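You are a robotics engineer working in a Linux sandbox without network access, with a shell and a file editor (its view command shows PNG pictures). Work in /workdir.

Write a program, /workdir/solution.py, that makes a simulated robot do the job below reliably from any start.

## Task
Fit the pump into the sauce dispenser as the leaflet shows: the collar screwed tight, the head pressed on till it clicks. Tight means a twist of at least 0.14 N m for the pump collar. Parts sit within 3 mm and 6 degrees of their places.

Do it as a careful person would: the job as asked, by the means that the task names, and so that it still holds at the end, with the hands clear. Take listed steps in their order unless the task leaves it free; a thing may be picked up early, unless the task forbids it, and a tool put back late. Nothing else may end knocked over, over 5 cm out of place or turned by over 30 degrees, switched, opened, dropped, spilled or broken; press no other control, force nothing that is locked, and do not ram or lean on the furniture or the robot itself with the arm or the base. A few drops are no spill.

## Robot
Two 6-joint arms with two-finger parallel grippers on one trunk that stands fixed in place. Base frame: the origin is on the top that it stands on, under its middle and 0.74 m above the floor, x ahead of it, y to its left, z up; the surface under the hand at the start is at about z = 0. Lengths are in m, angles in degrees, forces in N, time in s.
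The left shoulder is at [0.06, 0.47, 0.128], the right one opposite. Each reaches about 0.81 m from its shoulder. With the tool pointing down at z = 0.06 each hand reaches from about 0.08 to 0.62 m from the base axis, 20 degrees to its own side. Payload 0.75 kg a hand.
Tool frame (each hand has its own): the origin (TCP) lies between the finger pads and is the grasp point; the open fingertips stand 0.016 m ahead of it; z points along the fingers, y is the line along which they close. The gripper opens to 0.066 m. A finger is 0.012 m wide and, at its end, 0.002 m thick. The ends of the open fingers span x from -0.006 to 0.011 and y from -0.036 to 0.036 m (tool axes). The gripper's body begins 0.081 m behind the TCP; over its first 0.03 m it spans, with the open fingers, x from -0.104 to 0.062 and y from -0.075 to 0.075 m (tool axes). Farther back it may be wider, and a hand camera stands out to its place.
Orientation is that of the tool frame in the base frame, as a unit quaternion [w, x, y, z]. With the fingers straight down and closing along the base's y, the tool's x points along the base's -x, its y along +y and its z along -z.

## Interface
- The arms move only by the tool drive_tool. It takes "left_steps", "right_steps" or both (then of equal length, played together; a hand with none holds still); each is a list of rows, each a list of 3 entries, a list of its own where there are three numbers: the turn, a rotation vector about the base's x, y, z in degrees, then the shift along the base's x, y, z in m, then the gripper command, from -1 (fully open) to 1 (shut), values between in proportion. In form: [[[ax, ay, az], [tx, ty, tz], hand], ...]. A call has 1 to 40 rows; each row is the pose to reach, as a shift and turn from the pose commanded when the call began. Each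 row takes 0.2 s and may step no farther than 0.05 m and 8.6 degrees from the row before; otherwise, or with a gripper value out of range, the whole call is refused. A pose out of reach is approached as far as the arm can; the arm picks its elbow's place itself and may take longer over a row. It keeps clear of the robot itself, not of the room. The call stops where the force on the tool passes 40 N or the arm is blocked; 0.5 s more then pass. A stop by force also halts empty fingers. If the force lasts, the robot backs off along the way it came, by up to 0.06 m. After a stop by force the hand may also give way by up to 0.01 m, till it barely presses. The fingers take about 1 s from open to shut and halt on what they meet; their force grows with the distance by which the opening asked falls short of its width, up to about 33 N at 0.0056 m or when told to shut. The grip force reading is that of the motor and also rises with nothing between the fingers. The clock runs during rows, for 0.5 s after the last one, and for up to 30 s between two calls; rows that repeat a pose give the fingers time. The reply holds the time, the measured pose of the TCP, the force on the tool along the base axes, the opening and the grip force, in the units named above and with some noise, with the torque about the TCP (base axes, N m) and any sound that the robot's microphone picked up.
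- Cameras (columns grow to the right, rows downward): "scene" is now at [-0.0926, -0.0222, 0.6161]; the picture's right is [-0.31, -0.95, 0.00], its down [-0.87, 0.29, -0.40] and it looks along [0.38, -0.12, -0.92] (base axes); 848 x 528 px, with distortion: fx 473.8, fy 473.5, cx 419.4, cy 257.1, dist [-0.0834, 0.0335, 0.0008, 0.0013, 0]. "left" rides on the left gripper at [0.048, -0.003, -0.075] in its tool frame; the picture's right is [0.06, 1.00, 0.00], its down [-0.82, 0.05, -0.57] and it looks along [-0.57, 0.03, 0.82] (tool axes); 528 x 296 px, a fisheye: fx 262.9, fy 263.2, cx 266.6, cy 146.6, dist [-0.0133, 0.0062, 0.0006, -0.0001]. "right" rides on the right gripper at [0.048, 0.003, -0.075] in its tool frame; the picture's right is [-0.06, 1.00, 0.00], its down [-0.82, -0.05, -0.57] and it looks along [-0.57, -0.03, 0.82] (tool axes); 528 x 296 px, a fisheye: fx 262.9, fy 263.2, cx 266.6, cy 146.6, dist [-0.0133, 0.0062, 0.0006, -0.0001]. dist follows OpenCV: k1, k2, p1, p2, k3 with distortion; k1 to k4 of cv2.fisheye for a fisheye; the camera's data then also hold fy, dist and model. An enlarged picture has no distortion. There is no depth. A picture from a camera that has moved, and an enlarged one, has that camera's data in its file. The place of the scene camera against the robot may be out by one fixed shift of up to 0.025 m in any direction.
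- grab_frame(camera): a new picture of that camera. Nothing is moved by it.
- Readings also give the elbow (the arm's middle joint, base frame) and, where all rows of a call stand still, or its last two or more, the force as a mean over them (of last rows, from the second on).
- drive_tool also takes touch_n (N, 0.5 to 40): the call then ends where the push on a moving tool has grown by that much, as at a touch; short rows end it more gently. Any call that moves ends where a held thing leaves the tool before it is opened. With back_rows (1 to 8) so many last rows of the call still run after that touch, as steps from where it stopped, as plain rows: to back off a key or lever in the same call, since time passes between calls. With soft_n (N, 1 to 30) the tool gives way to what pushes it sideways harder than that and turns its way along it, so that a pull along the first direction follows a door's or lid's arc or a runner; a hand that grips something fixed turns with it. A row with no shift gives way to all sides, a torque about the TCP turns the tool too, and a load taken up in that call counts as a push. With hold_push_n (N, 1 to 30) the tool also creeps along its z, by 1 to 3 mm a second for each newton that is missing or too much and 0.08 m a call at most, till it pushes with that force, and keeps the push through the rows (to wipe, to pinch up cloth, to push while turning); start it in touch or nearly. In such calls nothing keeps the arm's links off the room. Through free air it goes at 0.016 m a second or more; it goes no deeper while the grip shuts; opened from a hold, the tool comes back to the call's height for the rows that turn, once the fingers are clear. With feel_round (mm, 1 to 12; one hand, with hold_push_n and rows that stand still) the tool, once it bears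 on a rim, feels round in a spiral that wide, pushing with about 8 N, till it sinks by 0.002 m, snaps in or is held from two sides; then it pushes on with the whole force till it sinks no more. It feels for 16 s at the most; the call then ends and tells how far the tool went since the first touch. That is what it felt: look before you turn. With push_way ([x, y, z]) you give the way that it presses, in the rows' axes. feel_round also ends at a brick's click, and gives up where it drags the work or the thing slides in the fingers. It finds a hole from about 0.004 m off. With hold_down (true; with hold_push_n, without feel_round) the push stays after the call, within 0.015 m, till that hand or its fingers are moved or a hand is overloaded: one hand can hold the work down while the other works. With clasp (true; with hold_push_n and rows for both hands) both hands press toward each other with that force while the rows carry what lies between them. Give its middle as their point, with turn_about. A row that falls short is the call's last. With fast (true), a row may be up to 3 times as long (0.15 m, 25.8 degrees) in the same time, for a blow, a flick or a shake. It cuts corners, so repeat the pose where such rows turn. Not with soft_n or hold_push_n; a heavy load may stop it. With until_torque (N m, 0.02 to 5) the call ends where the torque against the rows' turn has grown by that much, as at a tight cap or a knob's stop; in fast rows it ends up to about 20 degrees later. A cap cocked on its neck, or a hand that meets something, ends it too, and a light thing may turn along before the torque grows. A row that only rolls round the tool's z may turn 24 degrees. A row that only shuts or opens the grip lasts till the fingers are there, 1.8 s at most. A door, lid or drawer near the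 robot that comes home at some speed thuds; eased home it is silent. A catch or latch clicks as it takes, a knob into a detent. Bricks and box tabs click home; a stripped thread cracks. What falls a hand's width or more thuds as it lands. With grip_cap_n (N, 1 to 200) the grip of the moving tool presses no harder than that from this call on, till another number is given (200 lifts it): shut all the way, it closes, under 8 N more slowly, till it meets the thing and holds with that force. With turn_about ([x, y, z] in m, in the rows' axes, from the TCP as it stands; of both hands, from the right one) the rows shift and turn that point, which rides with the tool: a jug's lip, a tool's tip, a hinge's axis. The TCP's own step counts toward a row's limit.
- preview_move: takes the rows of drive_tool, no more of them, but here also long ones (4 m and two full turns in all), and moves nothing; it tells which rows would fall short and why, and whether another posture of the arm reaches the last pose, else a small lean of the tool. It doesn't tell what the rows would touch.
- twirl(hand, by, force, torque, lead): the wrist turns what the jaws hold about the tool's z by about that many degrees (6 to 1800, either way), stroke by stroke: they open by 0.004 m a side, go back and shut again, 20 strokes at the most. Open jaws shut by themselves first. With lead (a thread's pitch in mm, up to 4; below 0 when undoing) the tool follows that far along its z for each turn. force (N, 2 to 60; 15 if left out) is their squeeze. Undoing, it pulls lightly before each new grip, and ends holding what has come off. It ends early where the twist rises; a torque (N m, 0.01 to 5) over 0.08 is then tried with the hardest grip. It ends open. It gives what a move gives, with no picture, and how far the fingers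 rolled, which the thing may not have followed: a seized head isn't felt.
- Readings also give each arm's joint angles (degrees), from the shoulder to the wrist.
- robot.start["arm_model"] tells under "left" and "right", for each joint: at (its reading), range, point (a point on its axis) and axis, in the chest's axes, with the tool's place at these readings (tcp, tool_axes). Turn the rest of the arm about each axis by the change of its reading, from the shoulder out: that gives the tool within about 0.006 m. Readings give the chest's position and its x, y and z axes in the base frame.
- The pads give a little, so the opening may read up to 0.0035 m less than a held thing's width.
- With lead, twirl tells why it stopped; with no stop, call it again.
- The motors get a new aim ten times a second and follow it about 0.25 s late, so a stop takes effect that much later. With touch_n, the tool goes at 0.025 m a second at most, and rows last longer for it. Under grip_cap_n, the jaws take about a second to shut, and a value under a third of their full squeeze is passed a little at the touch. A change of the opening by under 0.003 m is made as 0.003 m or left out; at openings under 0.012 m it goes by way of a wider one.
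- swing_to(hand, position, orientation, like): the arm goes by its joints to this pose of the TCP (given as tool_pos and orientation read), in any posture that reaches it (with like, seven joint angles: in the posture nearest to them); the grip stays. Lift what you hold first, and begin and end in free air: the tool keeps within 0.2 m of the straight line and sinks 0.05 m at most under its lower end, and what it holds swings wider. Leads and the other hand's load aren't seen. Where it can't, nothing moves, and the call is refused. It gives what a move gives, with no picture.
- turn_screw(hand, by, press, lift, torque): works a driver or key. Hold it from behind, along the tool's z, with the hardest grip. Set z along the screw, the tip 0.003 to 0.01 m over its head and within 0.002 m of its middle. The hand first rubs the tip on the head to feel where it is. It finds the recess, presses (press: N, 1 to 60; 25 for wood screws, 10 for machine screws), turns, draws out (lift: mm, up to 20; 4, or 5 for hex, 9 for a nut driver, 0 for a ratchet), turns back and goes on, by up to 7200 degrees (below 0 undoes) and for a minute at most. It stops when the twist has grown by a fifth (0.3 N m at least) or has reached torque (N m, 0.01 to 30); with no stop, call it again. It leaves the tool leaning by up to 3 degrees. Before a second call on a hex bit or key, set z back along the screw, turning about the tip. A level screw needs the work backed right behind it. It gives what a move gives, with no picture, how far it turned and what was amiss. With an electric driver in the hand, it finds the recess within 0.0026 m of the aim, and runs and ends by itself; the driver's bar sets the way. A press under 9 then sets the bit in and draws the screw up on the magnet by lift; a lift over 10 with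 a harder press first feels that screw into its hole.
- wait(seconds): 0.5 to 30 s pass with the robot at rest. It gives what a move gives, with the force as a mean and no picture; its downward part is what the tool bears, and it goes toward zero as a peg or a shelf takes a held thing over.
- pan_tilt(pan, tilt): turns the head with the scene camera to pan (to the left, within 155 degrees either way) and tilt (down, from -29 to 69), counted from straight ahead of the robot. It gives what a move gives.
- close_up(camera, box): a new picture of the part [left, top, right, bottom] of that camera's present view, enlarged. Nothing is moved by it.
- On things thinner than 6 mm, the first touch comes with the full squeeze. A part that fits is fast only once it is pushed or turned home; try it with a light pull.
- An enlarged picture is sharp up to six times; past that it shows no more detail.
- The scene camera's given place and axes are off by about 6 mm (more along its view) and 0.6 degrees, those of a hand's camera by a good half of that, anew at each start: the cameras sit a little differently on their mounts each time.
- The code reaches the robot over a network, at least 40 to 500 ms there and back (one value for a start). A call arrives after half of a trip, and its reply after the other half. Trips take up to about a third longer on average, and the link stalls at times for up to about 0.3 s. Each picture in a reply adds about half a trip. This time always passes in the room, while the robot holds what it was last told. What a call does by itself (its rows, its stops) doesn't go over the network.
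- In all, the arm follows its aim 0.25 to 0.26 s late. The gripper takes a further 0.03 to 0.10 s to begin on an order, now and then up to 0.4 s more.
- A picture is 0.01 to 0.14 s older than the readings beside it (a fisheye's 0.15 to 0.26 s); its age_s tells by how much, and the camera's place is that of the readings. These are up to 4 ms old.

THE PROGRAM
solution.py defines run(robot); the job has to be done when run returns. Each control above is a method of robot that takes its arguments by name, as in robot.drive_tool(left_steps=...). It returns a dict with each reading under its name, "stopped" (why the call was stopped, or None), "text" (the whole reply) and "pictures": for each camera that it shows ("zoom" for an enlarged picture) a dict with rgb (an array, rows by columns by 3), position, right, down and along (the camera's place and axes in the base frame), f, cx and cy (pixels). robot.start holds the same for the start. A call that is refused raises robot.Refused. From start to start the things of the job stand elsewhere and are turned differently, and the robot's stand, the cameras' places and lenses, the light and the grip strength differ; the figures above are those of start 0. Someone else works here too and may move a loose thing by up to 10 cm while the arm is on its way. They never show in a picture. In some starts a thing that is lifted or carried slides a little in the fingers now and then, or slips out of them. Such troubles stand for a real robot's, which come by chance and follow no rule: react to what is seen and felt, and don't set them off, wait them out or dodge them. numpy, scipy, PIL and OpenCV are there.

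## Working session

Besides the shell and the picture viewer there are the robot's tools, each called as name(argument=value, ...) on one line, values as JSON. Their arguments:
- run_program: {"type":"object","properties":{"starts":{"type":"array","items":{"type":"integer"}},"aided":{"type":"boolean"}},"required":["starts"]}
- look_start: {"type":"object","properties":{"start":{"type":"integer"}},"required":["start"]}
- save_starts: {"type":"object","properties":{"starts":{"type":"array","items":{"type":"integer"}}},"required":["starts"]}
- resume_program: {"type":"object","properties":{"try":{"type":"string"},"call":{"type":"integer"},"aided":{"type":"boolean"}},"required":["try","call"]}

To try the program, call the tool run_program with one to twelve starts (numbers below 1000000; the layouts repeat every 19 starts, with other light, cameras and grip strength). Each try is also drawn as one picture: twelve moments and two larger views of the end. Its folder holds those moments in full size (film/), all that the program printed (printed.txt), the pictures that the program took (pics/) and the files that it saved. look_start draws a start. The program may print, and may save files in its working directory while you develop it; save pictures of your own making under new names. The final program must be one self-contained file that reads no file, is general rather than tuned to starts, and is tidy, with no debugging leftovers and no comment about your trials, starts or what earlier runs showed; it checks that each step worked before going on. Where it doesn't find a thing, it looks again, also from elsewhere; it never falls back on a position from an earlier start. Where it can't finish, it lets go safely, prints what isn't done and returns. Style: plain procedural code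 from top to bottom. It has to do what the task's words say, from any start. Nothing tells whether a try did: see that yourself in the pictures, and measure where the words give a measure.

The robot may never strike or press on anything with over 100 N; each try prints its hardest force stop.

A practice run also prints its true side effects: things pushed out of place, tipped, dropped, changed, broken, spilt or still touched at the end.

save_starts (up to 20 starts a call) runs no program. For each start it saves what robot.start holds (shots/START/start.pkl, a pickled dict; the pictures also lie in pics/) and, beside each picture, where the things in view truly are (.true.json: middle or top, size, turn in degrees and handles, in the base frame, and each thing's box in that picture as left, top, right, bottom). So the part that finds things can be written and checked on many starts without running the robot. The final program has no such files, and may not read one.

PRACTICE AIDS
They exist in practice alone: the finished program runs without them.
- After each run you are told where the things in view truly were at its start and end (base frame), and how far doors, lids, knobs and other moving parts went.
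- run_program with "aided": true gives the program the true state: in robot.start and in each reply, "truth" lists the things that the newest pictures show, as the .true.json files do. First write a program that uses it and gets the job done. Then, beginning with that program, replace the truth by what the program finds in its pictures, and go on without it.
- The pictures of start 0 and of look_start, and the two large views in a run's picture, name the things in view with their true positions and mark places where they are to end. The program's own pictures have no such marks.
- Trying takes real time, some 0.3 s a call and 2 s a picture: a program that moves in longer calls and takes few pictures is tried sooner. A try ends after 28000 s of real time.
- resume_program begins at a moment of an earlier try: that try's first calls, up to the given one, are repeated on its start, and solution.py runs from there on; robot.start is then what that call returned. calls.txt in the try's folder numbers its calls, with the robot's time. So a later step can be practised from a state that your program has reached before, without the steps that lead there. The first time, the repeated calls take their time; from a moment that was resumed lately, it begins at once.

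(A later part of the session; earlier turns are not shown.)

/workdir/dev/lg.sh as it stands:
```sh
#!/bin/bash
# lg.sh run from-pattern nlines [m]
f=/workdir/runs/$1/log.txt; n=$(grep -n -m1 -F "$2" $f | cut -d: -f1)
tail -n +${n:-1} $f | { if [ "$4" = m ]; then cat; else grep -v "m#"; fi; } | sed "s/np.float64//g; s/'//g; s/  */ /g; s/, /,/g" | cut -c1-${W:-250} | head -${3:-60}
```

run_program(starts=[3,10,5,7,12,16], aided=true)

```text
start 3: the program ran to its end; ended at 204 s after 165 calls; force stops 0; side effects: none; picture: runs/048_start3/film.png
truly, at the start (base frame, m): sauce dispenser middle [0.2, -0.08, 0.06], turned 157.0 degrees; pump barrel middle [0.296, 0.26, 0.056], turned 175.0 degrees; pump spring middle [0.309, 0.144, 0.046], turned -66.0 degrees; pump plunger middle [0.333, 0.089, 0.055], turned -66.0 degrees; pump collar middle [0.345, -0.256, 0.019], turned 42.0 degrees; pump head middle [0.356, -0.386, 0.012], turned -18.0 degrees; pump parts block middle [0.309, 0.144, 0.018], turned -66.0 degrees; pump leaflet middle [0.529, 0.182, 0.133], turned -97.0 degrees
truly, at the end (base frame, m): sauce dispenser middle [0.2, -0.08, 0.06], turned 157.0 degrees; pump barrel middle [0.202, -0.079, 0.124], turned 155.0 degrees; pump spring middle [0.309, 0.144, 0.046], turned -66.0 degrees; pump plunger middle [0.333, 0.089, 0.055], turned -66.0 degrees; pump collar middle [0.345, -0.256, 0.019], turned 42.0 degrees; pump head middle [0.356, -0.386, 0.012], turned -18.0 degrees
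Trouble: the barrel has slipped out of the fingers.
Trouble: the barrel sits amiss.
Trouble: the barrel has been moved.
Trouble: the barrel is not where it was.
Trouble: the barrel is not where it was.
Trouble: the barrel has been moved.
Not done: putting the barrel in, putting the spring in, putting the plunger in, putting the collar on, screwing the collar tight, pressing the head on.

start 10: the program ran to its end; ended at 1014 s after 493 calls; force stops 0; side effects: none; picture: runs/048_start10/film.png
truly, at the start (base frame, m): sauce dispenser middle [0.227, -0.015, 0.06], turned 89.0 degrees; pump barrel middle [0.099, 0.305, 0.056], turned -109.0 degrees; pump spring middle [0.145, 0.204, 0.046], turned -73.0 degrees; pump plunger middle [0.163, 0.146, 0.055], turned -73.0 degrees; pump collar middle [0.433, -0.099, 0.019], turned 45.0 degrees; pump head middle [0.152, -0.208, 0.012], turned -10.0 degrees; pump leaflet middle [0.395, 0.337, 0.133], turned -99.0 degrees; pump parts block middle [0.145, 0.204, 0.018], turned -73.0 degrees
truly, at the end (base frame, m): sauce dispenser middle [0.227, -0.015, 0.06], turned 89.0 degrees; pump barrel middle [0.227, -0.016, 0.084], turned -115.0 degrees; pump spring middle [0.226, -0.015, 0.096], turned -55.0 degrees; pump plunger middle [0.228, -0.015, 0.145], turned -65.0 degrees; pump collar middle [0.227, -0.015, 0.125], turned 70.0 degrees; pump head middle [0.257, -0.012, 0.163], turned 100.0 degrees; pump leaflet middle [0.395, 0.337, 0.133], turned -99.0 degrees
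Trouble: the barrel has slipped out of the fingers.
Trouble: the spring has slipped out of the fingers.
Trouble: the plunger has slipped out of the fingers.
Trouble: the collar has slipped out of the fingers.
Trouble: the head has slipped out of the fingers.
Trouble: the head is not to be seen in its place.
Trouble: the head is not to be found.
Trouble: the head is not to be found.
Trouble: the head is not to be found.
Trouble: the head is not where it was.
Not done: pressing the head on.

start 5: the program ran to its end; ended at 642 s after 458 calls; force stops 0; side effects: none; picture: runs/048_start5/film.png
truly, at the start (base frame, m): sauce dispenser middle [0.224, -0.083, 0.06], turned 137.0 degrees; pump spring middle [0.11, 0.141, 0.046], turned -103.0 degrees; pump plunger middle [0.097, 0.082, 0.055], turned -103.0 degrees; pump collar middle [0.045, -0.269, 0.019], turned -178.0 degrees; pump head middle [-0.078, -0.105, 0.012], turned -152.0 degrees; pump leaflet middle [0.379, 0.275, 0.133], turned -96.0 degrees
truly, at the end (base frame, m): sauce dispenser middle [0.224, -0.084, 0.06], turned 137.0 degrees; pump plunger middle [0.224, -0.084, 0.145], turned -75.0 degrees; pump collar middle [0.224, -0.084, 0.125], turned 156.0 degrees; pump head middle [0.244, -0.065, 0.176], turned 134.0 degrees; pump leaflet middle [0.379, 0.275, 0.133], turned -96.0 degrees
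Trouble: the barrel has slipped out of the fingers.
Trouble: the spring has slipped out of the fingers.
Trouble: the plunger has slipped out of the fingers.
Trouble: the collar has slipped out of the fingers.
Trouble: the head has slipped out of the fingers.
Trouble: the head sits amiss.
The pump is fitted: the collar is tight and the head has clicked on.

start 7: the program ran to its end; ended at 850 s after 455 calls; force stops 0; side effects: none; picture: runs/048_start7/film.png
truly, at the start (base frame, m): sauce dispenser middle [0.367, 0.036, 0.06], turned -7.0 degrees; pump barrel middle [0.187, 0.454, 0.056], turned -32.0 degrees; pump spring middle [0.298, 0.238, 0.046], turned -93.0 degrees; pump plunger middle [0.295, 0.178, 0.055], turned -93.0 degrees; pump collar middle [0.536, -0.205, 0.019], turned -54.0 degrees; pump head middle [0.273, -0.135, 0.012], turned -119.0 degrees; pump parts block middle [0.298, 0.238, 0.018], turned -93.0 degrees; pump leaflet middle [0.58, 0.299, 0.133], turned -84.0 degrees
truly, at the end (base frame, m): sauce dispenser middle [0.356, 0.031, 0.06], turned -15.0 degrees; pump barrel middle [0.356, 0.032, 0.084], turned 35.0 degrees; pump spring middle [0.357, 0.033, 0.096], turned -99.0 degrees; pump plunger middle [0.356, 0.031, 0.145], turned -118.0 degrees; pump collar middle [0.356, 0.031, 0.125], turned -11.0 degrees; pump head middle [0.348, 0.005, 0.177], turned -18.0 degrees; pump parts block middle [0.296, 0.238, 0.018], turned -92.0 degrees; pump leaflet middle [0.58, 0.299, 0.133], turned -84.0 degrees
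Trouble: the barrel has slipped out of the fingers.
Trouble: the spring has slipped out of the fingers.
Trouble: the plunger has slipped out of the fingers.
Trouble: the collar has slipped out of the fingers.
Trouble: the head has slipped out of the fingers.
Trouble: the head sits amiss.
The pump is fitted: the collar is tight and the head has clicked on.

start 12: the program ran to its end; ended at 660 s after 440 calls; force stops 0; side effects: none; picture: runs/048_start12/film.png
truly, at the start (base frame, m): sauce dispenser middle [0.157, -0.085, 0.06], turned 86.0 degrees; pump barrel middle [0.059, 0.182, 0.056], turned -16.0 degrees; pump spring middle [0.229, 0.122, 0.046], turned -69.0 degrees; pump plunger middle [0.25, 0.066, 0.055], turned -69.0 degrees; pump collar middle [0.077, -0.329, 0.019], turned -62.0 degrees; pump head middle [0.212, -0.21, 0.012], turned -82.0 degrees; pump leaflet middle [0.436, 0.181, 0.133], turned -91.0 degrees
truly, at the end (base frame, m): sauce dispenser middle [0.157, -0.085, 0.06], turned 86.0 degrees; pump spring middle [0.157, -0.084, 0.096], turned -79.0 degrees; pump plunger middle [0.157, -0.085, 0.145], turned -81.0 degrees; pump collar middle [0.157, -0.085, 0.125], turned -94.0 degrees; pump head middle [0.184, -0.088, 0.177], turned 86.0 degrees; pump leaflet middle [0.436, 0.181, 0.133], turned -91.0 degrees
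Trouble: the barrel has slipped out of the fingers.
Trouble: the spring has slipped out of the fingers.
Trouble: the plunger has slipped out of the fingers.
Trouble: the collar has slipped out of the fingers.
Trouble: the head has slipped out of the fingers.
Trouble: the head sits amiss.
The pump is fitted: the collar is tight and the head has clicked on.

start 16: the program ran to its end; ended at 753 s after 476 calls; force stops 0; side effects: none; picture: runs/048_start16/film.png
truly, at the start (base frame, m): sauce dispenser middle [0.23, -0.032, 0.06], turned -122.0 degrees; pump barrel middle [0.328, 0.263, 0.056], turned 105.0 degrees; pump spring middle [0.248, 0.191, 0.046], turned -87.0 degrees; pump plunger middle [0.25, 0.131, 0.055], turned -87.0 degrees; pump collar middle [0.328, -0.2, 0.019], turned 166.0 degrees; pump head middle [0.174, -0.347, 0.012], turned 140.0 degrees; pump parts block middle [0.248, 0.191, 0.018], turned -87.0 degrees; pump leaflet middle [0.525, 0.25, 0.133], turned -81.0 degrees
truly, at the end (base frame, m): sauce dispenser middle [0.23, -0.032, 0.06], turned -122.0 degrees; pump barrel middle [0.231, -0.032, 0.084], turned 77.0 degrees; pump spring middle [0.231, -0.033, 0.096], turned -114.0 degrees; pump plunger middle [0.231, -0.032, 0.145], turned -88.0 degrees; pump collar middle [0.23, -0.032, 0.125], turned 158.0 degrees; pump head middle [0.206, -0.017, 0.18], turned -121.0 degrees; pump leaflet middle [0.525, 0.25, 0.133], turned -81.0 degrees; pump parts block middle [0.248, 0.191, 0.018], turned -87.0 degrees
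Trouble: the barrel has slipped out of the fingers.
Trouble: the spring has slipped out of the fingers.
Trouble: the plunger has slipped out of the fingers.
Trouble: the collar has slipped out of the fingers.
Trouble: the head has slipped out of the fingers.
Trouble: the head sits amiss.
Trouble: the dispenser is not to be found.
Trouble: the dispenser is not to be found.
Trouble: the dispenser is not to be found.
Trouble: the dispenser is not to be found.
Not done: pressing the head on.
```

```bash
cd /workdir && W=190 dev/lg.sh 048_start3 "DROP barrel" 50 m | grep -v "scene \(leaf\|bloc\|coll\|head\|plun\|spri\)" | sed 's/leaflet.*dispenser/disp/; s/block.*barrel/barrel/' | head -32; echo; W=190 dev/lg.sh 048_start16 "Trouble: the head sits" 14 m | grep -v "scene \(leaf\|bloc\)"
```

```text
DROP barrel 1 rel [1.3,0.0,133.6] tilt [-0.3 0. ] yaw 0.0
Trouble: the barrel has slipped out of the fingers.
> back_off [] call 40 t=53 real=98
> fit_part [barrel] call 46 t=60 real=106
 m#20 scene disp+barr q 0.45 d [0.3,-0.0,-0.4] rot [-0.2,-0.5,0.0] t=66 (0.9s)
 < survey [] {disp: [201.6,-80.1,0.0,-23],block: [309.5,144.6,0.0,-66],collar: [347.6,-256.5,0.0,0],head: [368.6,-362.0,0.0,-16],plunger: [334.1,89.9,26.0
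> inspect [barrel,False] call 55 t=66 real=125
 m#26 left disp+barr q 0.43 d [-0.9,-0.7,-0.9] rot [-0.2,0.1,-0.3] t=76 (1.0s)
 < see_dispenser [left,0.03] skew [1.8,5.4,-2.0] [-0.7 0.9 -2.7] p [202.0,-59.0,216.1] F [-6.8,21.0,-8.7] tw 0.029 w 65.9/0 q6 -34
 m#27 left barr q 0.21 d [0.3,0.5,0.3] rot [-3.1,0.8,0.0] t=76 (0.4s)
 m#28 left barr q 0.26 d [-1.6,-11.1,8.1] rot [1.1,3.9,0.0] t=76 (0.5s)
 m#29 left barr q 0.34 d [-7.9,-16.3,-7.7] rot [-2.5,8.2,-0.0] t=76 (0.7s)
 m#30 left barr q 0.27 d [0.6,-0.7,-12.1] rot [-1.2,3.7,-0.0] t=76 (0.8s)
 < see_part [left,barrel] (rel [-1.1,-18.1,42.3] tilt [6.6 5.4] yaw -0.3,[[0.202,-0.079,0.124],155.0,11,[0.064,0.184]])
Trouble: the barrel sits amiss.
> back_off [] call 59 t=76 real=140
 call 64 drive_tool None {left hand out of reach,approached as far as the arm can: row 1 (row 1: the arm is stretched; short by 0.015 m and 1.0 degrees)}
> fit_part [barrel] call 66 t=87 real=149
 m#32 scene disp q 0.79 d [0.2,-0.1,-0.4] rot [-0.2,-0.5,-0.0] t=92 (0.7s)
 m#36 scene barr q 0.57 d [4.9,10.8,21.9] rot [-1.8,0.0,14.4] t=92 (0.5s)
 m#37 scene barr q 0.07 d [-0.9,-0.4,0.1] rot [-0.3,0.3,-0.0] t=92 (0.6s)
 m#38 scene barr q 0.02 d [-0.0,0.6,0.3] rot [0.1,-0.9,-0.8] t=92 (0.5s)
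 m#39 scene barr q 0.20 d [2.5,-1.8,-6.8] rot [-0.8,0.1,0.0] t=92 (0.7s)
 m#40 scene barr q 0.12 d [1.4,-0.3,-2.8] rot [0.0,-0.1,-0.0] t=92 (0.6s)
 < survey [] {disp: [201.6,-80.1,0.0,-23],block: [309.5,144.6,0.0,-66],collar: [347.5,-256.5,0.0,0],head: [368.6,-362.0,0.0,-16],plunger: [334.1,89.9,26.0
> bring [barrel] call 80 t=92 real=182
> take [barrel] call 80 t=92 real=182
 < within_reach [right] True
 < best_grip [barrel] (right,24,[64.0,3.0,102.0,6.0,58.0,-4.0])
> check_hand [right] call 81 t=92 real=184
 m#43 right disp q 0.77 d [8.1,-8.7,-2.9] rot [-1.3,-0.7,-2.7] t=107 (0.7s)
 < see_dispenser [right,0.03] skew [-0.7,2.9,-1.9] [-1.6 -1. -2.4] p [181.1,-131.0,268.8] F [-1.4,-2.2,2.0] tw -0.016 w 65.9/0 q6 -6

Trouble: the head sits amiss.
> back_off [] call 336 t=515 real=975
> fit_head [] call 342 t=524 real=983
 m#151 scene disp+barr+plun+coll q 0.67 d [-0.1,0.1,0.5] rot [0.8,-0.5,0.0] t=528 (1.0s)
 m#152 scene disp+barr+plun+coll q 0.67 d [0.2,0.6,0.5] rot [0.7,-0.4,0.1] t=528 (1.0s)
 m#153 scene disp+barr+plun+coll q 0.67 d [0.2,0.6,0.5] rot [0.7,-0.4,0.1] t=528 (1.0s)
 m#154 scene disp+barr+plun+coll q 0.68 d [13.8,-7.7,0.5] rot [0.7,-0.4,0.1] t=528 (1.1s)
 m#156 scene head q 0.67 d [-1.9,-1.8,1.2] rot [0.2,-0.9,2.5] t=528 (0.3s)
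 m#157 scene head q 0.17 d [15.7,18.0,1.5] rot [-0.2,-0.1,9.9] t=528 (0.3s)
 m#158 scene head q 0.14 d [-2.2,1.7,-0.6] rot [-0.0,-0.1,-4.8] t=528 (0.3s)
 m#159 scene head q 0.13 d [-0.8,0.1,-0.0] rot [0.3,-0.1,-1.5] t=528 (0.3s)
Trouble: the dispenser is not to be found.
```

```bash
cd /workdir && grep "survey" runs/048_start7/log.txt | sed "s/.*'dispenser'/d/; s/'block.*//" | tr '\n' ' '; echo; W=190 dev/lg.sh 048_start7 "DROP head" 60 m | grep -v "scene \(leaf\|bloc\)" | grep -v "m#.*disp" | cut -c1-180 | head -50
```

```text
d: [367.5, 39.1, 0.0, 174],  d: [367.5, 38.8, 0.0, 174],  d: [367.5, 38.8, 0.0, 174],  d: [367.7, 38.8, 0.0, 174],  d: [367.7, 38.8, 0.0, 174],  d: [367.4, 39.2, 0.0, 174],  d: [367.4, 39.2, 0.0, 174],  d: [367.5, 39.3, 0.0, 174],  d: [367.5, 39.3, 0.0, 174],  d: [355.6, 34.3, 0.0, 165],  d: [356.1, 34.2, 0.0, -15],  d: [356.1, 34.2, 0.0, -15],  
DROP head 1 rel [0.0,0.6,192.5] tilt [-0.1 -0.4] yaw 0.1
Trouble: the head has slipped out of the fingers.
> back_off [] call 353 t=660 real=1168
 call 358 drive_tool None {right hand out of reach,approached as far as the arm can: row 1 (row 1: the arm is stretched; short by 0.007 m and 1.0 degrees)}
> fit_head [] call 360 t=670 real=1178
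 < survey [] {leaflet: [577.6,304.1,0.0,-82],dispenser: [356.1,34.2,0.0,-15],block: [294.6,240.3,0.0,-92]}
> find_label [] call 365 t=675 real=1192
 < read_label [] (False,(-15.015575178871073))
 < see_dispenser [left,0.03] skew [1.6,6.2,3.7] [-3.5 1.5 0.6] p [322.0,179.8,228.8] F [0.7,-0.7,4.8] tw 0.006 w 66.1/0 q6 -25
 < read_label [] (True,(-15.015575178871085))
> inspect [head,False] call 369 t=684 real=1206
 < see_dispenser [right,0.03] skew [-5.8,9.0,-2.2] [-1.6 -2.7 -1.4] p [348.5,11.6,212.8] F [1.4,3.5,4.3] tw 0.004 w 66.1/0 q6 -16
 m#141 right head q 0.30 d [-0.3,-0.7,4.6] rot [0.0,-1.3,0.1] t=696 (0.5s)
 m#142 right head q 0.38 d [-0.0,-0.7,6.9] rot [12.8,-8.3,1.1] t=696 (0.6s)
 m#143 right head q 0.66 d [-0.6,-1.8,1.1] rot [6.6,-6.1,0.6] t=696 (0.5s)
 m#144 right head q 0.66 d [-0.6,-1.8,1.1] rot [-7.9,-2.3,0.1] t=696 (0.6s)
 m#145 right head q 0.66 d [-0.6,-1.8,1.1] rot [-22.4,1.6,-0.5] t=696 (0.6s)
 < see_part [right,head] (rel [-0.1,-1.9,174.6] tilt [ -3.8 -22.3] yaw 0.3,[[0.348,0.0,0.174],-15.0,23,[0.144,0.203]])
Trouble: the head sits amiss.
> back_off [] call 374 t=696 real=1226
 call 377 drive_tool None {right hand out of reach,approached as far as the arm can: row 1 (row 1: the arm is stretched; short by 0.004 m and 0.0 degrees)}
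> fit_head [] call 381 t=712 real=1240
 m#149 scene head q 0.78 d [0.2,0.1,-1.6] rot [-0.4,-1.0,1.9] t=716 (0.4s)
 m#150 scene head q 0.14 d [-0.6,-1.0,-0.0] rot [-0.0,0.0,1.7] t=716 (0.4s)
 m#151 scene head q 0.12 d [-20.4,-21.4,1.2] rot [0.0,0.0,2.0] t=716 (0.3s)
 m#152 scene head q 0.12 d [0.4,-0.7,0.0] rot [0.0,0.0,0.7] t=716 (0.4s)
 m#153 scene head q 0.23 d [-2.8,-5.1,1.1] rot [-0.1,-0.1,-2.3] t=716 (0.4s)
 m#154 scene head q 0.21 d [1.9,0.7,0.5] rot [0.0,-0.1,-1.8] t=716 (0.4s)
 < survey [] {leaflet: [577.7,304.1,0.0,-82],dispenser: [356.1,34.2,0.0,-15],block: [294.6,240.3,0.0,-92],head: [354.1,32.3,174.6,-13]}
> find_label [] call 392 t=716 real=1281
 < read_label [] (False,(-15.01657410251026))
 < see_dispenser [left,0.03] skew [1.7,6.2,3.7] [-3.3 1.4 0.7] p [334.9,186.1,228.6] F [-0.3,0.2,3.4] tw -0.006 w 66.1/0 q6 -17
 < read_label [] (True,(-15.016574102510273))
> bring [head] call 396 t=737 real=1296
> take [head] call 396 t=737 real=1296
 < within_reach [right] True
 < best_grip [head] (right,24,[60.0,16.0,87.0,-8.0,33.0,21.0])
> check_hand [right] call 397 t=737 real=1298
 < see_dispenser [right,0.03] skew [-7.7,8.6,-3.9] [-1.9 -2.9 -0.8] p [284.0,-5.1,247.5] F [-4.5,-13.2,-5.4] tw -0.010 w 66.1/0 q6 41
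 m#160 right head q 0.71 d [-1.1,0.5,-2.4] rot [-0.0,-0.7,0.8] t=755 (0.6s)
 m#161 right head q 0.63 d [0.0,0.0,-0.3] rot [-0.0,-0.0,0.1] t=758 (0.8s)
 m#162 right head q 0.65 d [0.2,-0.3,0.1] rot [-0.0,-0.1,0.4] t=763 (0.5s)
 < close_in [head,right] err [-2.7,0.1,-1.3] [-0.4 -0. -0.1] p [348.4,23.3,188.7] F [1.7,3.5,4.0] tw -0.057 w 33.1/33 q6 21
 m#163 right head q 0.58 d [0.3,0.1,-0.5] rot [0.2,-0.2,-0.2] t=768 (0.4s)
 m#164 right head q 0.51 d [0.0,0.0,-0.0] rot [0.1,-0.1,0.0] t=771 (0.3s)
```

```bash
cd /workdir && ls && wc -l src/*.py && cat build.sh && cat src/d_search.py
```

```text
bak
build.sh
dev
pics
runs
shots
solution.py
src
start0
  214 src/a_base.py
  227 src/b_vision.py
  318 src/c_arm.py
  230 src/d_search.py
  135 src/e_plan.py
  391 src/f_steps.py
   87 src/g_run.py
   79 src/z_debug.py
 1681 total
#!/bin/bash
# usage: build.sh [dev file]  -> solution.py
cd /workdir
if [ -z "$1" ]; then cat src/[a-y]_*.py > solution.py; else cat src/[a-z]_*.py $@ > solution.py; fi
python3 -m py_compile solution.py && rm -rf __pycache__ && wc -l solution.py


# --------------------------------------------------------------- searching
# A tone is a range of brightness, blueness and greenness against the brown table. A thing
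# is looked for where the points of its first pattern have its tone and those of the second have not.

TONES = dict(light=((0.15, 0.25, -9), (9, 9, 9)), grey=((-0.2, 0.23, -9), (9, 9, 9)),
             dark=((-9, 0.3, -9), (-0.1, 9, 9)), wood=((0.2, -0.5, 0.025), (9, 0.1, 9)),
             steel=((-0.5, 0.28, -9), (9, 9, 9)), orange=((-9, -9, -9), (9, -0.55, 9)))
PATTERNS = {
    "leaflet": ("light", dict(step=60, lines=polygon((-198, -86, 14), (198, -86, 14), (198, -44, 90), (-198, -44, 90))),
                dict(step=50, lines=polygon((-225, -44, 90), (-225, -107, 0), (225, -107, 0), (225, -44, 90))[:3])),
    "dispenser": ("light", dict(step=30, lines=rectangle(54, 67, 102)), dict(step=30, lines=rectangle(70, 83, 102))),
    "block": ("wood", dict(step=25, lines=rectangle(88, 25, 36)), dict(step=25, lines=rectangle(103, 40, 36))),
    "barrel": ("grey", dict(step=15, rings=[(9, 55), (9, 75), (14, 112)]), dict(step=30, rings=[(32, 45), (34, 100)])),
    "spring": ("steel", dict(step=15, rings=[(6, 15), (6, 33)]), dict(step=15, rings=[(26, 22)])),
    "plunger": ("orange", dict(step=15, rings=[(7, 14), (3, 42)]), dict(step=15, rings=[(28, 25)])),
    "collar": ("dark", dict(step=15, rings=[(19, 10), (19, 36)]), dict(step=20, rings=[(45, 19)])),
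    "head": ("light", dict(step=4, rings=[(11, 22)], lines=[((0, -22, 15), (0, -66, 12))] * 2),
             dict(step=8, lines=polygon((-13, -70, 12), (-27, 0, 12), (0, 29, 12), (27, 0, 12), (13, -70, 12))[:4])),
}
LYING = {"barrel": frame([-0.06, 0, 0.01], ry(83.8)), "spring": frame([-0.02, 0, 0.01], ry(90)),
         "plunger": frame([-0.02, 0, 0.0115], ry(95)), "collar": frame([-0.019, 0, 0.0263], ry(90))}
ROUND = ("barrel", "spring", "plunger", "collar")
TOPS = dict(table=0, block=0.036, dispenser=0.102)
HOLE = 0.026   # the height of the floor of the block's holes

# The share of a thing's edges that has to match: to be found in a search, and to be seen where it is expected.
FOUND = dict(leaflet=0.45, dispenser=0.36, block=0.55, barrel=0.45, spring=0.4, plunger=0.42, collar=0.42, head=0.47)
SEEN = 0.33


def pattern(name, which):
    """The points (m) of a thing's first or second pattern."""
    return curves(PATTERNS[name][which], UP)[0] * MM


def levelled(seen, T, picture):
    """A seen pose, brought along the line of sight to the height and the tilt of T."""
    eye, place = picture["T"][:3, 3], seen[:3, 3]
    return frame(eye + (place - eye) * (T[2, 3] - eye[2]) / (place[2] - eye[2]),
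                 rz(rotvec(seen[:3, :3] @ T[:3, :3].T)[2]) @ T[:3, :3])


def tone_map(picture, tone, known):
    """1 where a pixel has the tone, 0 where it hasn't, 0.5 where a known thing is in the way."""
    colour = np.log(cv2.GaussianBlur(picture["rgb"].astype(np.float32), (0, 0), 0.8) + 8)
    colour = colour @ np.array([[1 / 3, -1, -0.5], [1 / 3, 0, 1], [1 / 3, 1, -0.5]], np.float32)
    colour -= np.median(colour[colour[..., 1] <= np.percentile(colour[..., 1], 40)], 0)
    found = ((colour > TONES[tone][0]) & (colour < TONES[tone][1])).all(2).astype(np.float32)
    for shape, at in known:
        points = curves(shape, apply(inv(at), picture["T"][:3, 3]) / MM)[0] * MM
        points = apply(at, np.vstack([points, points * [1, 1, 0]]))
        points = points[(points - picture["T"][:3, 3]) @ picture["T"][:3, 2] > 0.03]
        if len(points):
            cv2.fillConvexPoly(found, cv2.convexHull(project(picture, points).astype(np.int32)), 0.5)
    return found


def tones_at(picture, tones, places, points):
    """The tone under each of the points, when they are shifted to each of the places."""
    at = project(picture, places[:, None] + points).astype(np.float32)
    return np.vstack([cv2.remap(tones, part, None, cv2.INTER_NEAREST, borderValue=0.5)
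                      for part in np.array_split(at, len(at) // 30000 + 1)])


def guesses(name, rest, support, picture):
    """The likeliest few poses for a thing that rests in a given way on the table or on another thing."""
    known = furnishings(name, support)
    tones = tone_map(picture, PATTERNS[name][0], known)
    inner, outer = apply(rest, pattern(name, 1)), apply(rest, pattern(name, 2))
    middle = inner.mean(0) * [1, 1, 0]
    inner, outer = inner - middle, outer - middle
    step = np.clip(np.ptp(inner, axis=0).max() / 30, 0.004, 0.01)
    places = np.reshape(np.meshgrid(np.arange(-0.18, 0.7, step), np.arange(-0.6, 0.6, step), TOPS[support]), (3, -1)).T
    places = places[norm(places - picture["T"][:3, 3], axis=1) < (1 if picture["camera"] == "scene" else 0.45)]
    if support in things:
        places = places[distance_to(SHAPES[support], apply(inv(things[support]), places) / MM) < 5]
    if len(places):
        places = places[(tones_at(picture, tones, places, inner[::len(inner) // 10]) == 1).mean(1) > 0.15]
    poses, scores = [], []
    for yaw in range(0, 1 if name in ROUND and rest[2, 2] > 0.5 else 360, 8) if len(places) else ():
        within, around = (tones_at(picture, tones, places, points @ rz(yaw).T).mean(1) for points in (inner, outer))
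        scores.append(within - around)
        poses.append(np.column_stack([places - rz(yaw) @ middle, np.full(len(places), yaw)]))
    found, scores, poses = [], np.ravel(scores), np.reshape(poses, (-1, 4))
    while len(found) < 6 and scores.max(initial=0) > 0.3:
        score, pose = scores.max(), poses[scores.argmax()]
        scores[(norm(poses[:, :2] - pose[:2], axis=1) < 0.025) & (abs(wrap(poses[:, 3] - pose[3])) < 45)] = 0
        T = frame(pose[:3], rz(pose[3])) @ rest
        seen, quality = fit(model_of(name), T, picture, (10, 2, 0.3, 8), known, (6, 4, 3, 2, 2))
        found.append((score + quality, levelled(seen, T, picture)))
    return [T for score, T in sorted(found, key=lambda guess: -guess[0])[:3] if score > 0.7]


def guesses_by_edges(name, picture):
    """The likeliest few poses for a part that stands on the dispenser's top, against which its tone is lost."""
    found = []
    for yaw in range(0, 1 if name in ROUND else 360, 12):
        T = things["dispenser"] @ rise(TOPS["dispenser"]) @ spin(yaw)
        for _, start in sweep(model_of(name), T, picture, 0.08):
            seen, quality = fit(model_of(name), start, picture, (8, 8, 1, 8), furnishings(name), (6, 4, 3, 2, 2))
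            found.append((quality, levelled(seen, T, picture)))
    return [T for _, T in sorted(found, key=lambda guess: -guess[0])[:2]]


def candidates(name, overview):
    """Where a thing may be: where it was, in the block's holes, on the table; a part that was touched, anywhere."""
    if name in things:
        yield things[name]
    if name in ("spring", "plunger") and "block" in things:
        tones = tone_map(overview, PATTERNS[name][0], ())
        for x in (0, 0.06, -0.06):
            T = things["block"] @ frame([x, 0, HOLE])
            if tones_at(overview, tones, T[None, :3, 3], pattern(name, 1)).mean() > 0.3:
                yield T
    if name not in now["touched"]:
        yield from guesses(name, np.eye(4), "table", overview)
        return
    for support in ["table"] + [other for other in TOPS if other in things]:
        if support == "dispenser" and PATTERNS[name][0] not in ("dark", "orange"):
            yield from guesses_by_edges(name, overview)
        else:
            for rest in [np.eye(4)] + ([LYING[name]] if name in LYING else []):
                yield from guesses(name, rest, support, overview)


def locate(name, camera, overview):
    """Zoom in on the places where a thing may be, and note its pose where its edges match; True if they do."""
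    best = FOUND[name]
    for T in candidates(name, overview):
        model, around = model_of(name), in_the_way(name)
        picture = picture_of(camera, extent(model, T), 0.03)
        tilt = 6 if T[2, 2] < 0.5 else 1 if camera == "scene" else 2.5
        seen, quality = match(model, T, picture, 0.025, (15, 5, tilt, 8), around)
        if quality > best and len(outline(model, seen, picture, around)[0]) > 0.25 * len(extent(model, seen)):
            best, things[name] = quality, levelled(seen, T, picture)
            if name not in now["touched"]:
                break
    return best > FOUND[name]


def survey():
    """With the hands out of the way, see where everything is that is neither fitted nor held."""
    for hand in HANDS:
        park(hand)
    overview = whole_scene()
    last = things.get("dispenser")
    locate("leaflet", "scene", overview)
    if not locate("dispenser", "scene", overview):
        things.pop("dispenser", None)
    for name in ("block", "collar", "head", "barrel", "plunger", "spring"):
        if name not in fitted and name != held.get("name"):
            locate(name, "scene", overview)
    find("dispenser")
    if last is None or norm(things["dispenser"][:3, 3] - last[:3, 3]) > 0.006:
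        now["checked"].clear()


def viewpoints(point, distance, hands, pitches=(0, 12, 24, 36)):
    """Poses from which a hand's camera sees a point from a distance, the easiest first, as (cost, hand, pose)."""
    around, found = obstacles(), []
    screens = [(shape, back) for shape, back in around if distance_to(shape, apply(back, [point]) / MM)[0] > 15]
    target = frame([0.048 - distance * 0.35, 0, -0.075 + distance * 0.937])
    for hand, heading, pitch in product(hands, range(0, 360, 15), pitches):
        T = frame(point, tool_rotation(heading, pitch)) @ inv(target)
        cost = strain(hand, [T], around, OPEN, 0.03) + ((pitch - 15) / 20) ** 2
        eye = (T @ now["mount"][hand])[:3, 3]
        if cost < np.inf and not any(hidden(shape, apply(back, [point]) / MM, apply(back, eye) / MM)[0]
                                     for shape, back in screens):
            found.append((cost, hand, T))
    return sorted(found, key=lambda view: view[0])


def free_hands():
    return [hand for hand in HANDS if not holding(hand)]


def go_and_look(views):
    """Take a hand to the first of the views that it can get to; that hand, or None."""
    for _, hand, T in views[:3]:
        park(HANDS[hand == "left"])
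        if travel(hand, T):
            return hand
    return None


def find(name):
    """Make sure that a thing's place is known: the hands look for it where the scene camera has not found it."""
    eye = camera_pose("scene")[:3, 3]
    behind = [things[screen][:3, 3] + gap * unit((things[screen][:3, 3] - eye) * [1, 1, 0])
              for screen, gap in (("dispenser", 0.135), ("block", 0.07)) if screen in things]
    elsewhere = [(-0.12, 0, 0)] + [(x, y, 0) for x in (0.15, 0.42, -0.1) for y in (0.24, -0.24)]
    for point in behind + elsewhere:
        if name in things:
            return
        views = viewpoints(point + (0.13 if name == "dispenser" else 0.03) * UP, 0.3, free_hands())
        if views and "dispenser" in things:
            check_hand(views[0][1])
        hand = go_and_look(views)
        overview = hand and picture_of(hand, np.array([point]), 0.18)
        if overview:
            locate(name, hand, overview)
    if name in WAYS:
        now["touched"].add(name)
    need(name in things, f"the {name} is not to be found")


def read_label(picture):
    """Tell from a picture which of the dispenser's two narrow faces has the label, and make that its -y face.

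    The label shows as a dark stripe between two light ones.
    """
    eye = picture["T"][:3, 3]
    seen, quality = match(model_of("dispenser"), things["dispenser"], picture, 0.008, (5, 5, 1, 1),
                          in_the_way("dispenser"))
    grid = np.array([(x, -76, z) for z in range(22, 86, 3) for x in range(-40, 41, 5)]) * MM
    for yaw in (0, 180):
        points, outward = apply(seen @ spin(yaw), grid), -(seen @ spin(yaw))[:3, 1]
        pixels = project(picture, points)
        shown = ((pixels > 0) & (pixels < picture["rgb"].shape[1::-1])).all(1)
        for shape, at in in_the_way("dispenser"):
            shown &= ~hidden(shape, apply(inv(at), points) / MM, apply(inv(at), eye) / MM)
        if quality > SEEN and unit(eye - points.mean(0)) @ outward > 0.17 and shown.reshape(-1, 17).sum(1).min() > 11:
            blue = cv2.remap(picture["rgb"][..., 2], pixels.astype(np.float32)[None], None, cv2.INTER_LINEAR)
            rows = np.median(np.log(blue.reshape(-1, 17) + 8.0), axis=1)
            stripe = np.minimum(np.maximum.accumulate(rows), np.maximum.accumulate(rows[::-1])[::-1]) - rows
            things["dispenser"] = things["dispenser"] @ spin(yaw if stripe.max() > 0.4 else yaw + 180)
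            return True
    return False
```

```bash
cd /workdir && cat src/f_steps.py
```

```text
# ------------------------------------------------------ the hands' own eyes

def sight(hand, name, T, span):
    """A free-standing part as the hand's camera sees it near T."""
    picture = picture_of(hand, extent(model_of(name), T), span)
    around = in_the_way(name, "block")
    if name in things and abs(things[name][2, 3] - HOLE) < 1e-6:
        around.append((SHAPES["block"], T @ rise(-HOLE)))
    doubt = (0.6 * span / MM, 0.6 * span / MM, 8 if T[2, 2] < 0.5 else 1 if name == "spring" else 2, 8)
    seen, quality = match(model_of(name), T, picture, span, doubt, around)
    if quality < SEEN:
        things.pop(name, None)
    need(quality >= SEEN, f"the {name} is not where it was")
    return seen


def see_held(picture=None):
    """Measure how the part lies in the fingers.

    The spring's distance shows badly, and hardly at all against the dispenser. As a part slides along
    its own axis, that distance is taken from where the axis has crossed the pads so far.
    """
    name, hand, T = held["name"], held["hand"], held_pose()
    distrust = 0 if name != "spring" else 0.5 if picture is None else 1
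    picture = picture or picture_of(hand, extent(model_of(name), T), 0.012)
    pads = apply(T, WAYS[name]["height"] * MM * UP)
    ray = unit(pads - picture["T"][:3, 3])
    for span, doubt in ((0.005, (3, 3, 1.5, 3)), (0.015, (8, 8, 12, 12))):
        seen, quality = match(model_of(name), T, picture, span, doubt, in_the_way(name))
        if quality >= SEEN:
            across = ray - seen[:3, 2] * (ray @ seen[:3, 2])
            farther = (pads - seen[:3, 3]) @ across / (ray @ across)
            held["pose"] = inv(tool_pose(hand)) @ frame(distrust * farther * ray) @ seen
            return
    need(False, f"the {name} does not show clearly in the fingers")


def see_dispenser(hand, span):
    """Look at the dispenser, and at the part in the hand, and correct the hand's readings by it."""
    model, T = model_of("dispenser"), things["dispenser"]
    points = extent(model, T)
    if holding(hand):
        points = np.vstack([points, extent(model_of(held["name"]), held_pose())])
    picture = picture_of(hand, points[points[:, 2] > 0.08], span)
    need(picture, "the dispenser is out of the hand's view")
    if holding(hand):
        see_held(picture)
    around = in_the_way("dispenser")
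    seen, quality = match(model, T, picture, span, (5, 5, 1, 1), around) if hand in now["checked"] else (T, 0)
    if quality < 0.8:
        farther, better = match(model, T, picture, max(span, 0.02), (15, 15, 4, 4), around)
        if better > quality + 0.08:
            seen, quality = farther, better
    need(quality >= SEEN and register(hand, seen, T), "the dispenser is not where it was")
    now["checked"].add(hand)


def check_hand(hand):
    """Find out how far a hand's readings are off, from a look at the dispenser."""
    if hand not in now["checked"]:
        need(go_and_look(viewpoints(on_dispenser(150)[:3, 3], 0.22, [hand])), "the hand can't look at the dispenser")
        see_dispenser(hand, 0.03)


def offset(T, height, yaw=0):
    """How a pose lies from one on the dispenser's axis: sideways and in height (mm), in tilt and turn (degrees)."""
    D = inv(on_dispenser(height, yaw)) @ T
    return norm(D[:2, 3]) / MM, D[2, 3] / MM, angle_between(D[:3, 2], UP), bearing(D[:3, 0])


def see_part(hand, name, T):
    """The pose of a part that was left on the dispenser, near T or stuck above it; None if it does not show there."""
    model, around = model_of(name), in_the_way(name)
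    seen, quality = match(model, T, picture_of(hand, extent(model, T), 0.015), 0.006, (1, 6, 1.5, 8), around)
    if quality < SEEN:
        poses = [T] + [T @ frame(up * MM * UP, turn([tip, 0, 0])) for up, tip in WAYS[name]["stuck"]]
        picture = picture_of(hand, np.vstack([extent(model, pose) for pose in poses]), 0.02)
        seen, quality = max((match(model, pose, picture, 0.02, (8, 15, 10, 20), around) for pose in poses),
                            key=lambda found: found[1])
    return seen if quality >= SEEN else None


def find_label():
    """Turn the dispenser's pose so that its -y face is the one with the label, which the spout is to stand over."""
    T = things["dispenser"]
    picture = picture_of("scene", extent(model_of("dispenser"), T), 0.05)
    if picture and read_label(picture):
        return
    for side in (1, -1):
        point, outward = apply(T, [0, 0.08 * side, 0.06]), side * T[:3, 1]
        views = [(cost, hand, V) for cost, hand, V in viewpoints(point, 0.28, free_hands())
                 if unit((V @ now["mount"][hand])[:3, 3] - point) @ outward > 0.33]
        hand = go_and_look(views)
        if hand:
            see_dispenser(hand, 0.03)
            if read_label(picture_of(hand, np.array([point]), 0.08)):
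                return
    need(False, "the label can't be made out")


# ------------------------------------------------------------ handling parts

def close_in(name, hand, grasp, T):
    """Bring the open fingers round a part that stands at T, under the hand's eye, and shut them; its pose."""
    park(HANDS[hand == "left"])
    now["hand"] = hand
    set_grip(hand, OPEN)
    need(travel(hand, pick_poses(T @ grasp)[0]), f"the hand can't get to the {name}")
    seen = sight(hand, name, T, 0.025)
    need(norm(seen[:3, 3] - T[:3, 3]) < 0.025, f"the {name} has been moved")
    now["touched"].add(name)
    need(settle(hand, seen @ grasp @ rise(-0.028), 1.5, 3), "the hand has met something")
    seen = sight(hand, name, seen, 0.008)
    for _ in range(3):
        need(settle(hand, seen @ grasp, 0.8, 1.0), "the hand has met something")
        seen = sight(hand, name, seen, 0.005)
        error = np.abs((inv(tool_pose(hand)) @ seen @ grasp)[:3, 3]) / MM
        if (error < [2, 1.3, 2]).all():
            break
    need((error < [5, 4, 6]).all(), f"the fingers don't get round the {name}")
    set_grip(hand, 0)
    need(gripping(hand, name), f"the fingers have not closed on the {name}")
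    return seen


def lift(hand):
    """Raise the tool straight up, till what it holds is clear of the table and of the dispenser's stack."""
    height = 0.045
    if held and "dispenser" in things and offset(held_pose(), 0)[0] < 40:
        height = max(0.02, WAYS[held["name"]]["clear"] * MM + 0.004 - held_pose()[2, 3])
    settle(hand, rise(height) @ tool_pose(hand), 4, 3)


def take(name):
    """Pick a part up, and see how it lies in the fingers."""
    find(name)
    hand, grasp = best_grip(name, things[name])
    check_hand(hand)
    seen = close_in(name, hand, grasp, things[name])
    held.update(name=name, hand=hand, pose=inv(tool_pose(hand)) @ seen)
    del things[name]
    lift(hand)
    see_held()


def let_go(hand, name):
    """Open the fingers and draw them back along their own length."""
    held.clear()
    set_grip(hand, WAYS[name]["width"] * MM + 0.013)
    glide(hand, tool_pose(hand) @ rise(-0.05), 0.012)
    set_grip(hand, OPEN)


def centre(height, yaw):
    """Bring the held part onto the dispenser's axis at a height, looking after each move."""
    hand = held["hand"]
    for limit in (0.8, 0.8, 1.0, 1.2, 1.6):
        need(settle(hand, on_dispenser(height, yaw) @ inv(held["pose"]), 0.5), "the part has met something")
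        see_dispenser(hand, 0.005)
        sideways, up, tilt, _ = offset(held_pose(), height, yaw)
        if sideways < limit and abs(up) < 2 + 2 * limit and tilt < 2 * limit:
            return
    need(False, "the part can't be centred")


def sink(name, yaw):
    """Lower the centred part to where it is let go.

    If it catches on the way it is centred anew, and taken to be nearer to the camera and farther off by turns.
    """
    hand, way = held["hand"], WAYS[name]
    for farther in (-3.5, 7, -10, 13, -6.5):
        lower(hand, on_dispenser(way["release"], yaw) @ inv(held["pose"]))
        see_dispenser(hand, 0.005)
        if offset(held_pose(), way["release"])[1] < 6:
            return
        ray = unit(apply(inv(tool_pose(hand)), on_dispenser(160)[:3, 3]) - now["mount"][hand][:3, 3])
        held["pose"] = frame(farther * MM * ray) @ held["pose"]
        centre(way["centred"][-1], yaw)
    need(False, f"the {name} does not go in")


def set_down():
    """Stand the part that a hand holds, if there is one, on a free place on the table."""
    for T in free_places(held["hand"], inv(held["pose"]))[:3] if held else ():
        name, hand, goal = held["name"], held["hand"], T @ inv(held["pose"])
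        if travel(hand, rise(0.045) @ goal):
            settle(hand, rise(0.012) @ goal)
            lower(hand, rise(-0.006) @ goal)
            things[name] = T
            let_go(hand, name)
            return


def bring(name):
    """Take the part, bring it to the dispenser and centre it over its place; its turn there."""
    if len(now["troubles"]) == 3:
        set_down()
    if not held:
        take(name)
    hand, way = held["hand"], WAYS[name]
    cost, yaw = best_seat(name, hand, inv(held["pose"]), obstacles())
    if cost == np.inf:
        set_down()
    need(cost < np.inf, f"the {name} has to be taken anew")
    need(travel(hand, place_poses(name, hand, yaw, inv(held["pose"]))[0]), "the hand can't get to the dispenser")
    see_dispenser(hand, 0.025)
    need(settle(hand, on_dispenser(way["clear"], yaw) @ inv(held["pose"]), 2, 3), "the part has met something")
    for height in way["centred"]:
        centre(height, yaw)
    return yaw


def reject(name, seen, fresh):
    """Report that a part is out of place. One that was just handled gets a second look, before it is taken again."""
    if not fresh:
        del fitted[name]
        if seen is not None:
            things[name] = seen
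    need(False, f"the {name} is not to be seen in its place" if seen is None else f"the {name} sits amiss")


def inspect(name, fresh):
    """See how a fitted part lies: from where the hand is that has just handled it, or else from other sides."""
    T, near = things["dispenser"] @ fitted[name], fresh and name != "spring"
    for hand in [now["hand"]] * near + sorted(HANDS, key=lambda other: other != now["hand"]):
        if near or go_and_look(viewpoints(on_dispenser(150)[:3, 3], 0.16, [hand], (0, 6, 12))):
            see_dispenser(hand, 0.015 if near else 0.03)
            seen = see_part(hand, name, T)
            if seen is not None:
                return seen
        near = False
    reject(name, None, fresh)


# ---------------------------------------------------------------- the steps

TWIST = 0.26   # N m: enough over the 0.14 asked for to cover the error of the reading


def leave(name):
    """Let go of a part that has been set in."""
    fitted[name] = rise(WAYS[name]["seat"] * MM)
    let_go(held["hand"], name)


def fit_part(name):
    """Set a part on the dispenser and see that it sits."""
    survey()
    fresh = name not in fitted
    if fresh:
        sink(name, bring(name))
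        leave(name)
    seen = inspect(name, fresh)
    sideways, up, tilt, _ = offset(seen, WAYS[name]["seat"])
    if sideways > 2.5 or abs(up) > (8 if name == "spring" else 3.5) or tilt > 5:
        reject(name, seen, fresh)


def twist(hand):
    """The torque (N m) with which the last joint turns the tool clockwise."""
    return -now["read"][hand][:3, 2] @ now["reply"][hand + "_ft_torque"]


def roll(hand, angle):
    """Turn the command by an angle about the tool's z; False if stopped."""
    return send(hand, [(turn(now["aim"][hand][:, 2] * angle), np.zeros(3))] * 3)


def tighten(hand, friction):
    """Turn the gripped collar on by small steps, with a firmer and firmer grip, till it bears the full twist."""
    for force in (12, 16, 22):
        set_grip(hand, 0, force)
        for _ in range(6):
            if not (roll(hand, 1.5) and gripping(hand, "collar")):
                return False
            if twist(hand) - friction > TWIST:
                return True
    return False


def collar_height(hand):
    """Look at the dispenser and measure how far down the collar has got."""
    see_dispenser(hand, 0.006)
    seen = see_part(hand, "collar", things["dispenser"] @ fitted["collar"])
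    need(seen is not None, "the collar is not to be seen on the neck")
    fitted["collar"] = rise(offset(seen, 0)[1] * MM)
    return fitted["collar"][2, 3] / MM


def screw_collar():
    """Run the collar down the neck by strokes, the last one slowly, and tighten it with a fresh grip."""
    survey()
    ways = stroke_plans()
    need(ways, "neither hand can turn the collar")
    _, hand, pitch, first, arc = ways[0]
    check_hand(hand)
    park(HANDS[hand == "left"])
    now["hand"] = hand

    def pose(angle):
        return things["dispenser"] @ fitted["collar"] @ grasp_for("collar", first - angle, pitch)

    def descent(angle):
        return rise(-THREAD * MM * angle / 360)

    set_grip(hand, OPEN)
    need(travel(hand, rise(0.05) @ pose(0)), "the hand can't get to the collar")
    see_dispenser(hand, 0.028)
    settle(hand, rise(0.035) @ pose(0), 1.5, 3)
    snug = False
    for _ in range(1700 // arc + 6):
        last = collar_height(hand) - THREAD * arc / 360 < COLLAR_HOME + 1
        angles = np.linspace(3, arc, arc // (4 if last else 7) + 1)[1:]
        need(settle(hand, pose(0), 1.0), "the hand has met something")
        roll(hand, 3)
        friction = twist(hand)
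        set_grip(hand, 0, 12 if last else 8)
        need(gripping(hand, "collar"), "the fingers have not closed on the collar")
        tight = snug and tighten(hand, friction)
        stroke = [rise(-0.003) @ descent(angle) @ pose(angle) for angle in angles]
        stopped = not snug and not drive(hand, stroke, until_torque=0.12)
        turned = angles[np.argmin([norm(rotvec(T[:3, :3] @ tool_pose(hand)[:3, :3].T)) for T in stroke])]
        set_grip(hand, OPEN)
        if tight:
            break
        fitted["collar"] = descent(turned) @ fitted["collar"]
        snug = stopped or (not snug and fitted["collar"][2, 3] / MM < COLLAR_HOME + 0.8)
        drive(hand, [pose(angle) for angle in np.linspace(turned, 0, int(turned // 7) + 2)[1:]])
    glide(hand, rise(0.05) @ tool_pose(hand), 0.012)
    need(tight, "the collar does not come tight")
    need(collar_height(hand) < COLLAR_HOME + 2.2, "the collar has stopped short of its seat")
    fitted["collar"] = rise(COLLAR_HOME * MM)


def press(hand, depth):
    """Bear down till the head clicks or the tool has sunk by a depth (m), and take the load off again."""
    T, pressed, clicked = tool_pose(hand), 0, False
    while pressed < 0.11 and not clicked and tool_pose(hand)[2, 3] > T[2, 3] - depth:
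        moved = bear_down(hand, T, 0.004)
        clicked = any(sound in str(now["reply"].get("heard")) for sound in ("snap", "click"))
        pressed += 0.004
        if not moved:
            return clicked
    ahead = pressed - (T[2, 3] - tool_pose(hand)[2, 3]) - 0.005
    for _ in range(3 if ahead > 0 else 0):
        bear_down(hand, T, -ahead / 3)
    return clicked


def right_head(seen, turn_it, press_it):
    """Turn the head on its stem till the spout stands over the label, and press on its top with the fingertips."""
    hand, grasp = best_grip("head", seen)
    check_hand(hand)
    seen = close_in("head", hand, grasp, seen)
    if turn_it:
        axis = frame(seen[:3, 3])
        settle(hand, axis @ spin(-offset(seen, 0)[3]) @ inv(axis) @ tool_pose(hand), 1.5, 3)
    gripped = tool_pose(hand)
    let_go(hand, "head")
    if press_it:
        set_grip(hand, 0.014)
        settle(hand, rise(0.026) @ gripped, 1)
        press(hand, 0.02)
        glide(hand, gripped @ rise(-0.05), 0.012)
        set_grip(hand, OPEN)


def fit_head():
    """Press the head onto the stem till it clicks, and see that it is down with its spout over the label."""
    survey()
    find_label()
    seat, fresh = WAYS["head"]["seat"], "head" not in fitted
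    if fresh:
        bring("head")
        if not press(held["hand"], (offset(held_pose(), seat)[1] + 3) * MM):
            see_dispenser(held["hand"], 0.008)
            need(offset(held_pose(), seat)[1] < 8, "the head has not gone onto the stem")
        leave("head")
    for _ in range(4):
        seen = inspect("head", fresh)
        sideways, up, tilt, yaw = offset(seen, seat)
        if sideways > 5 or up > 7 or tilt > 5:
            reject("head", seen, fresh)
        if up < 2.5 and abs(yaw) < 3:
            return
        right_head(seen, abs(yaw) > 2, up > 2)
        fresh = True
    need(False, "the head does not sit as it should")
```

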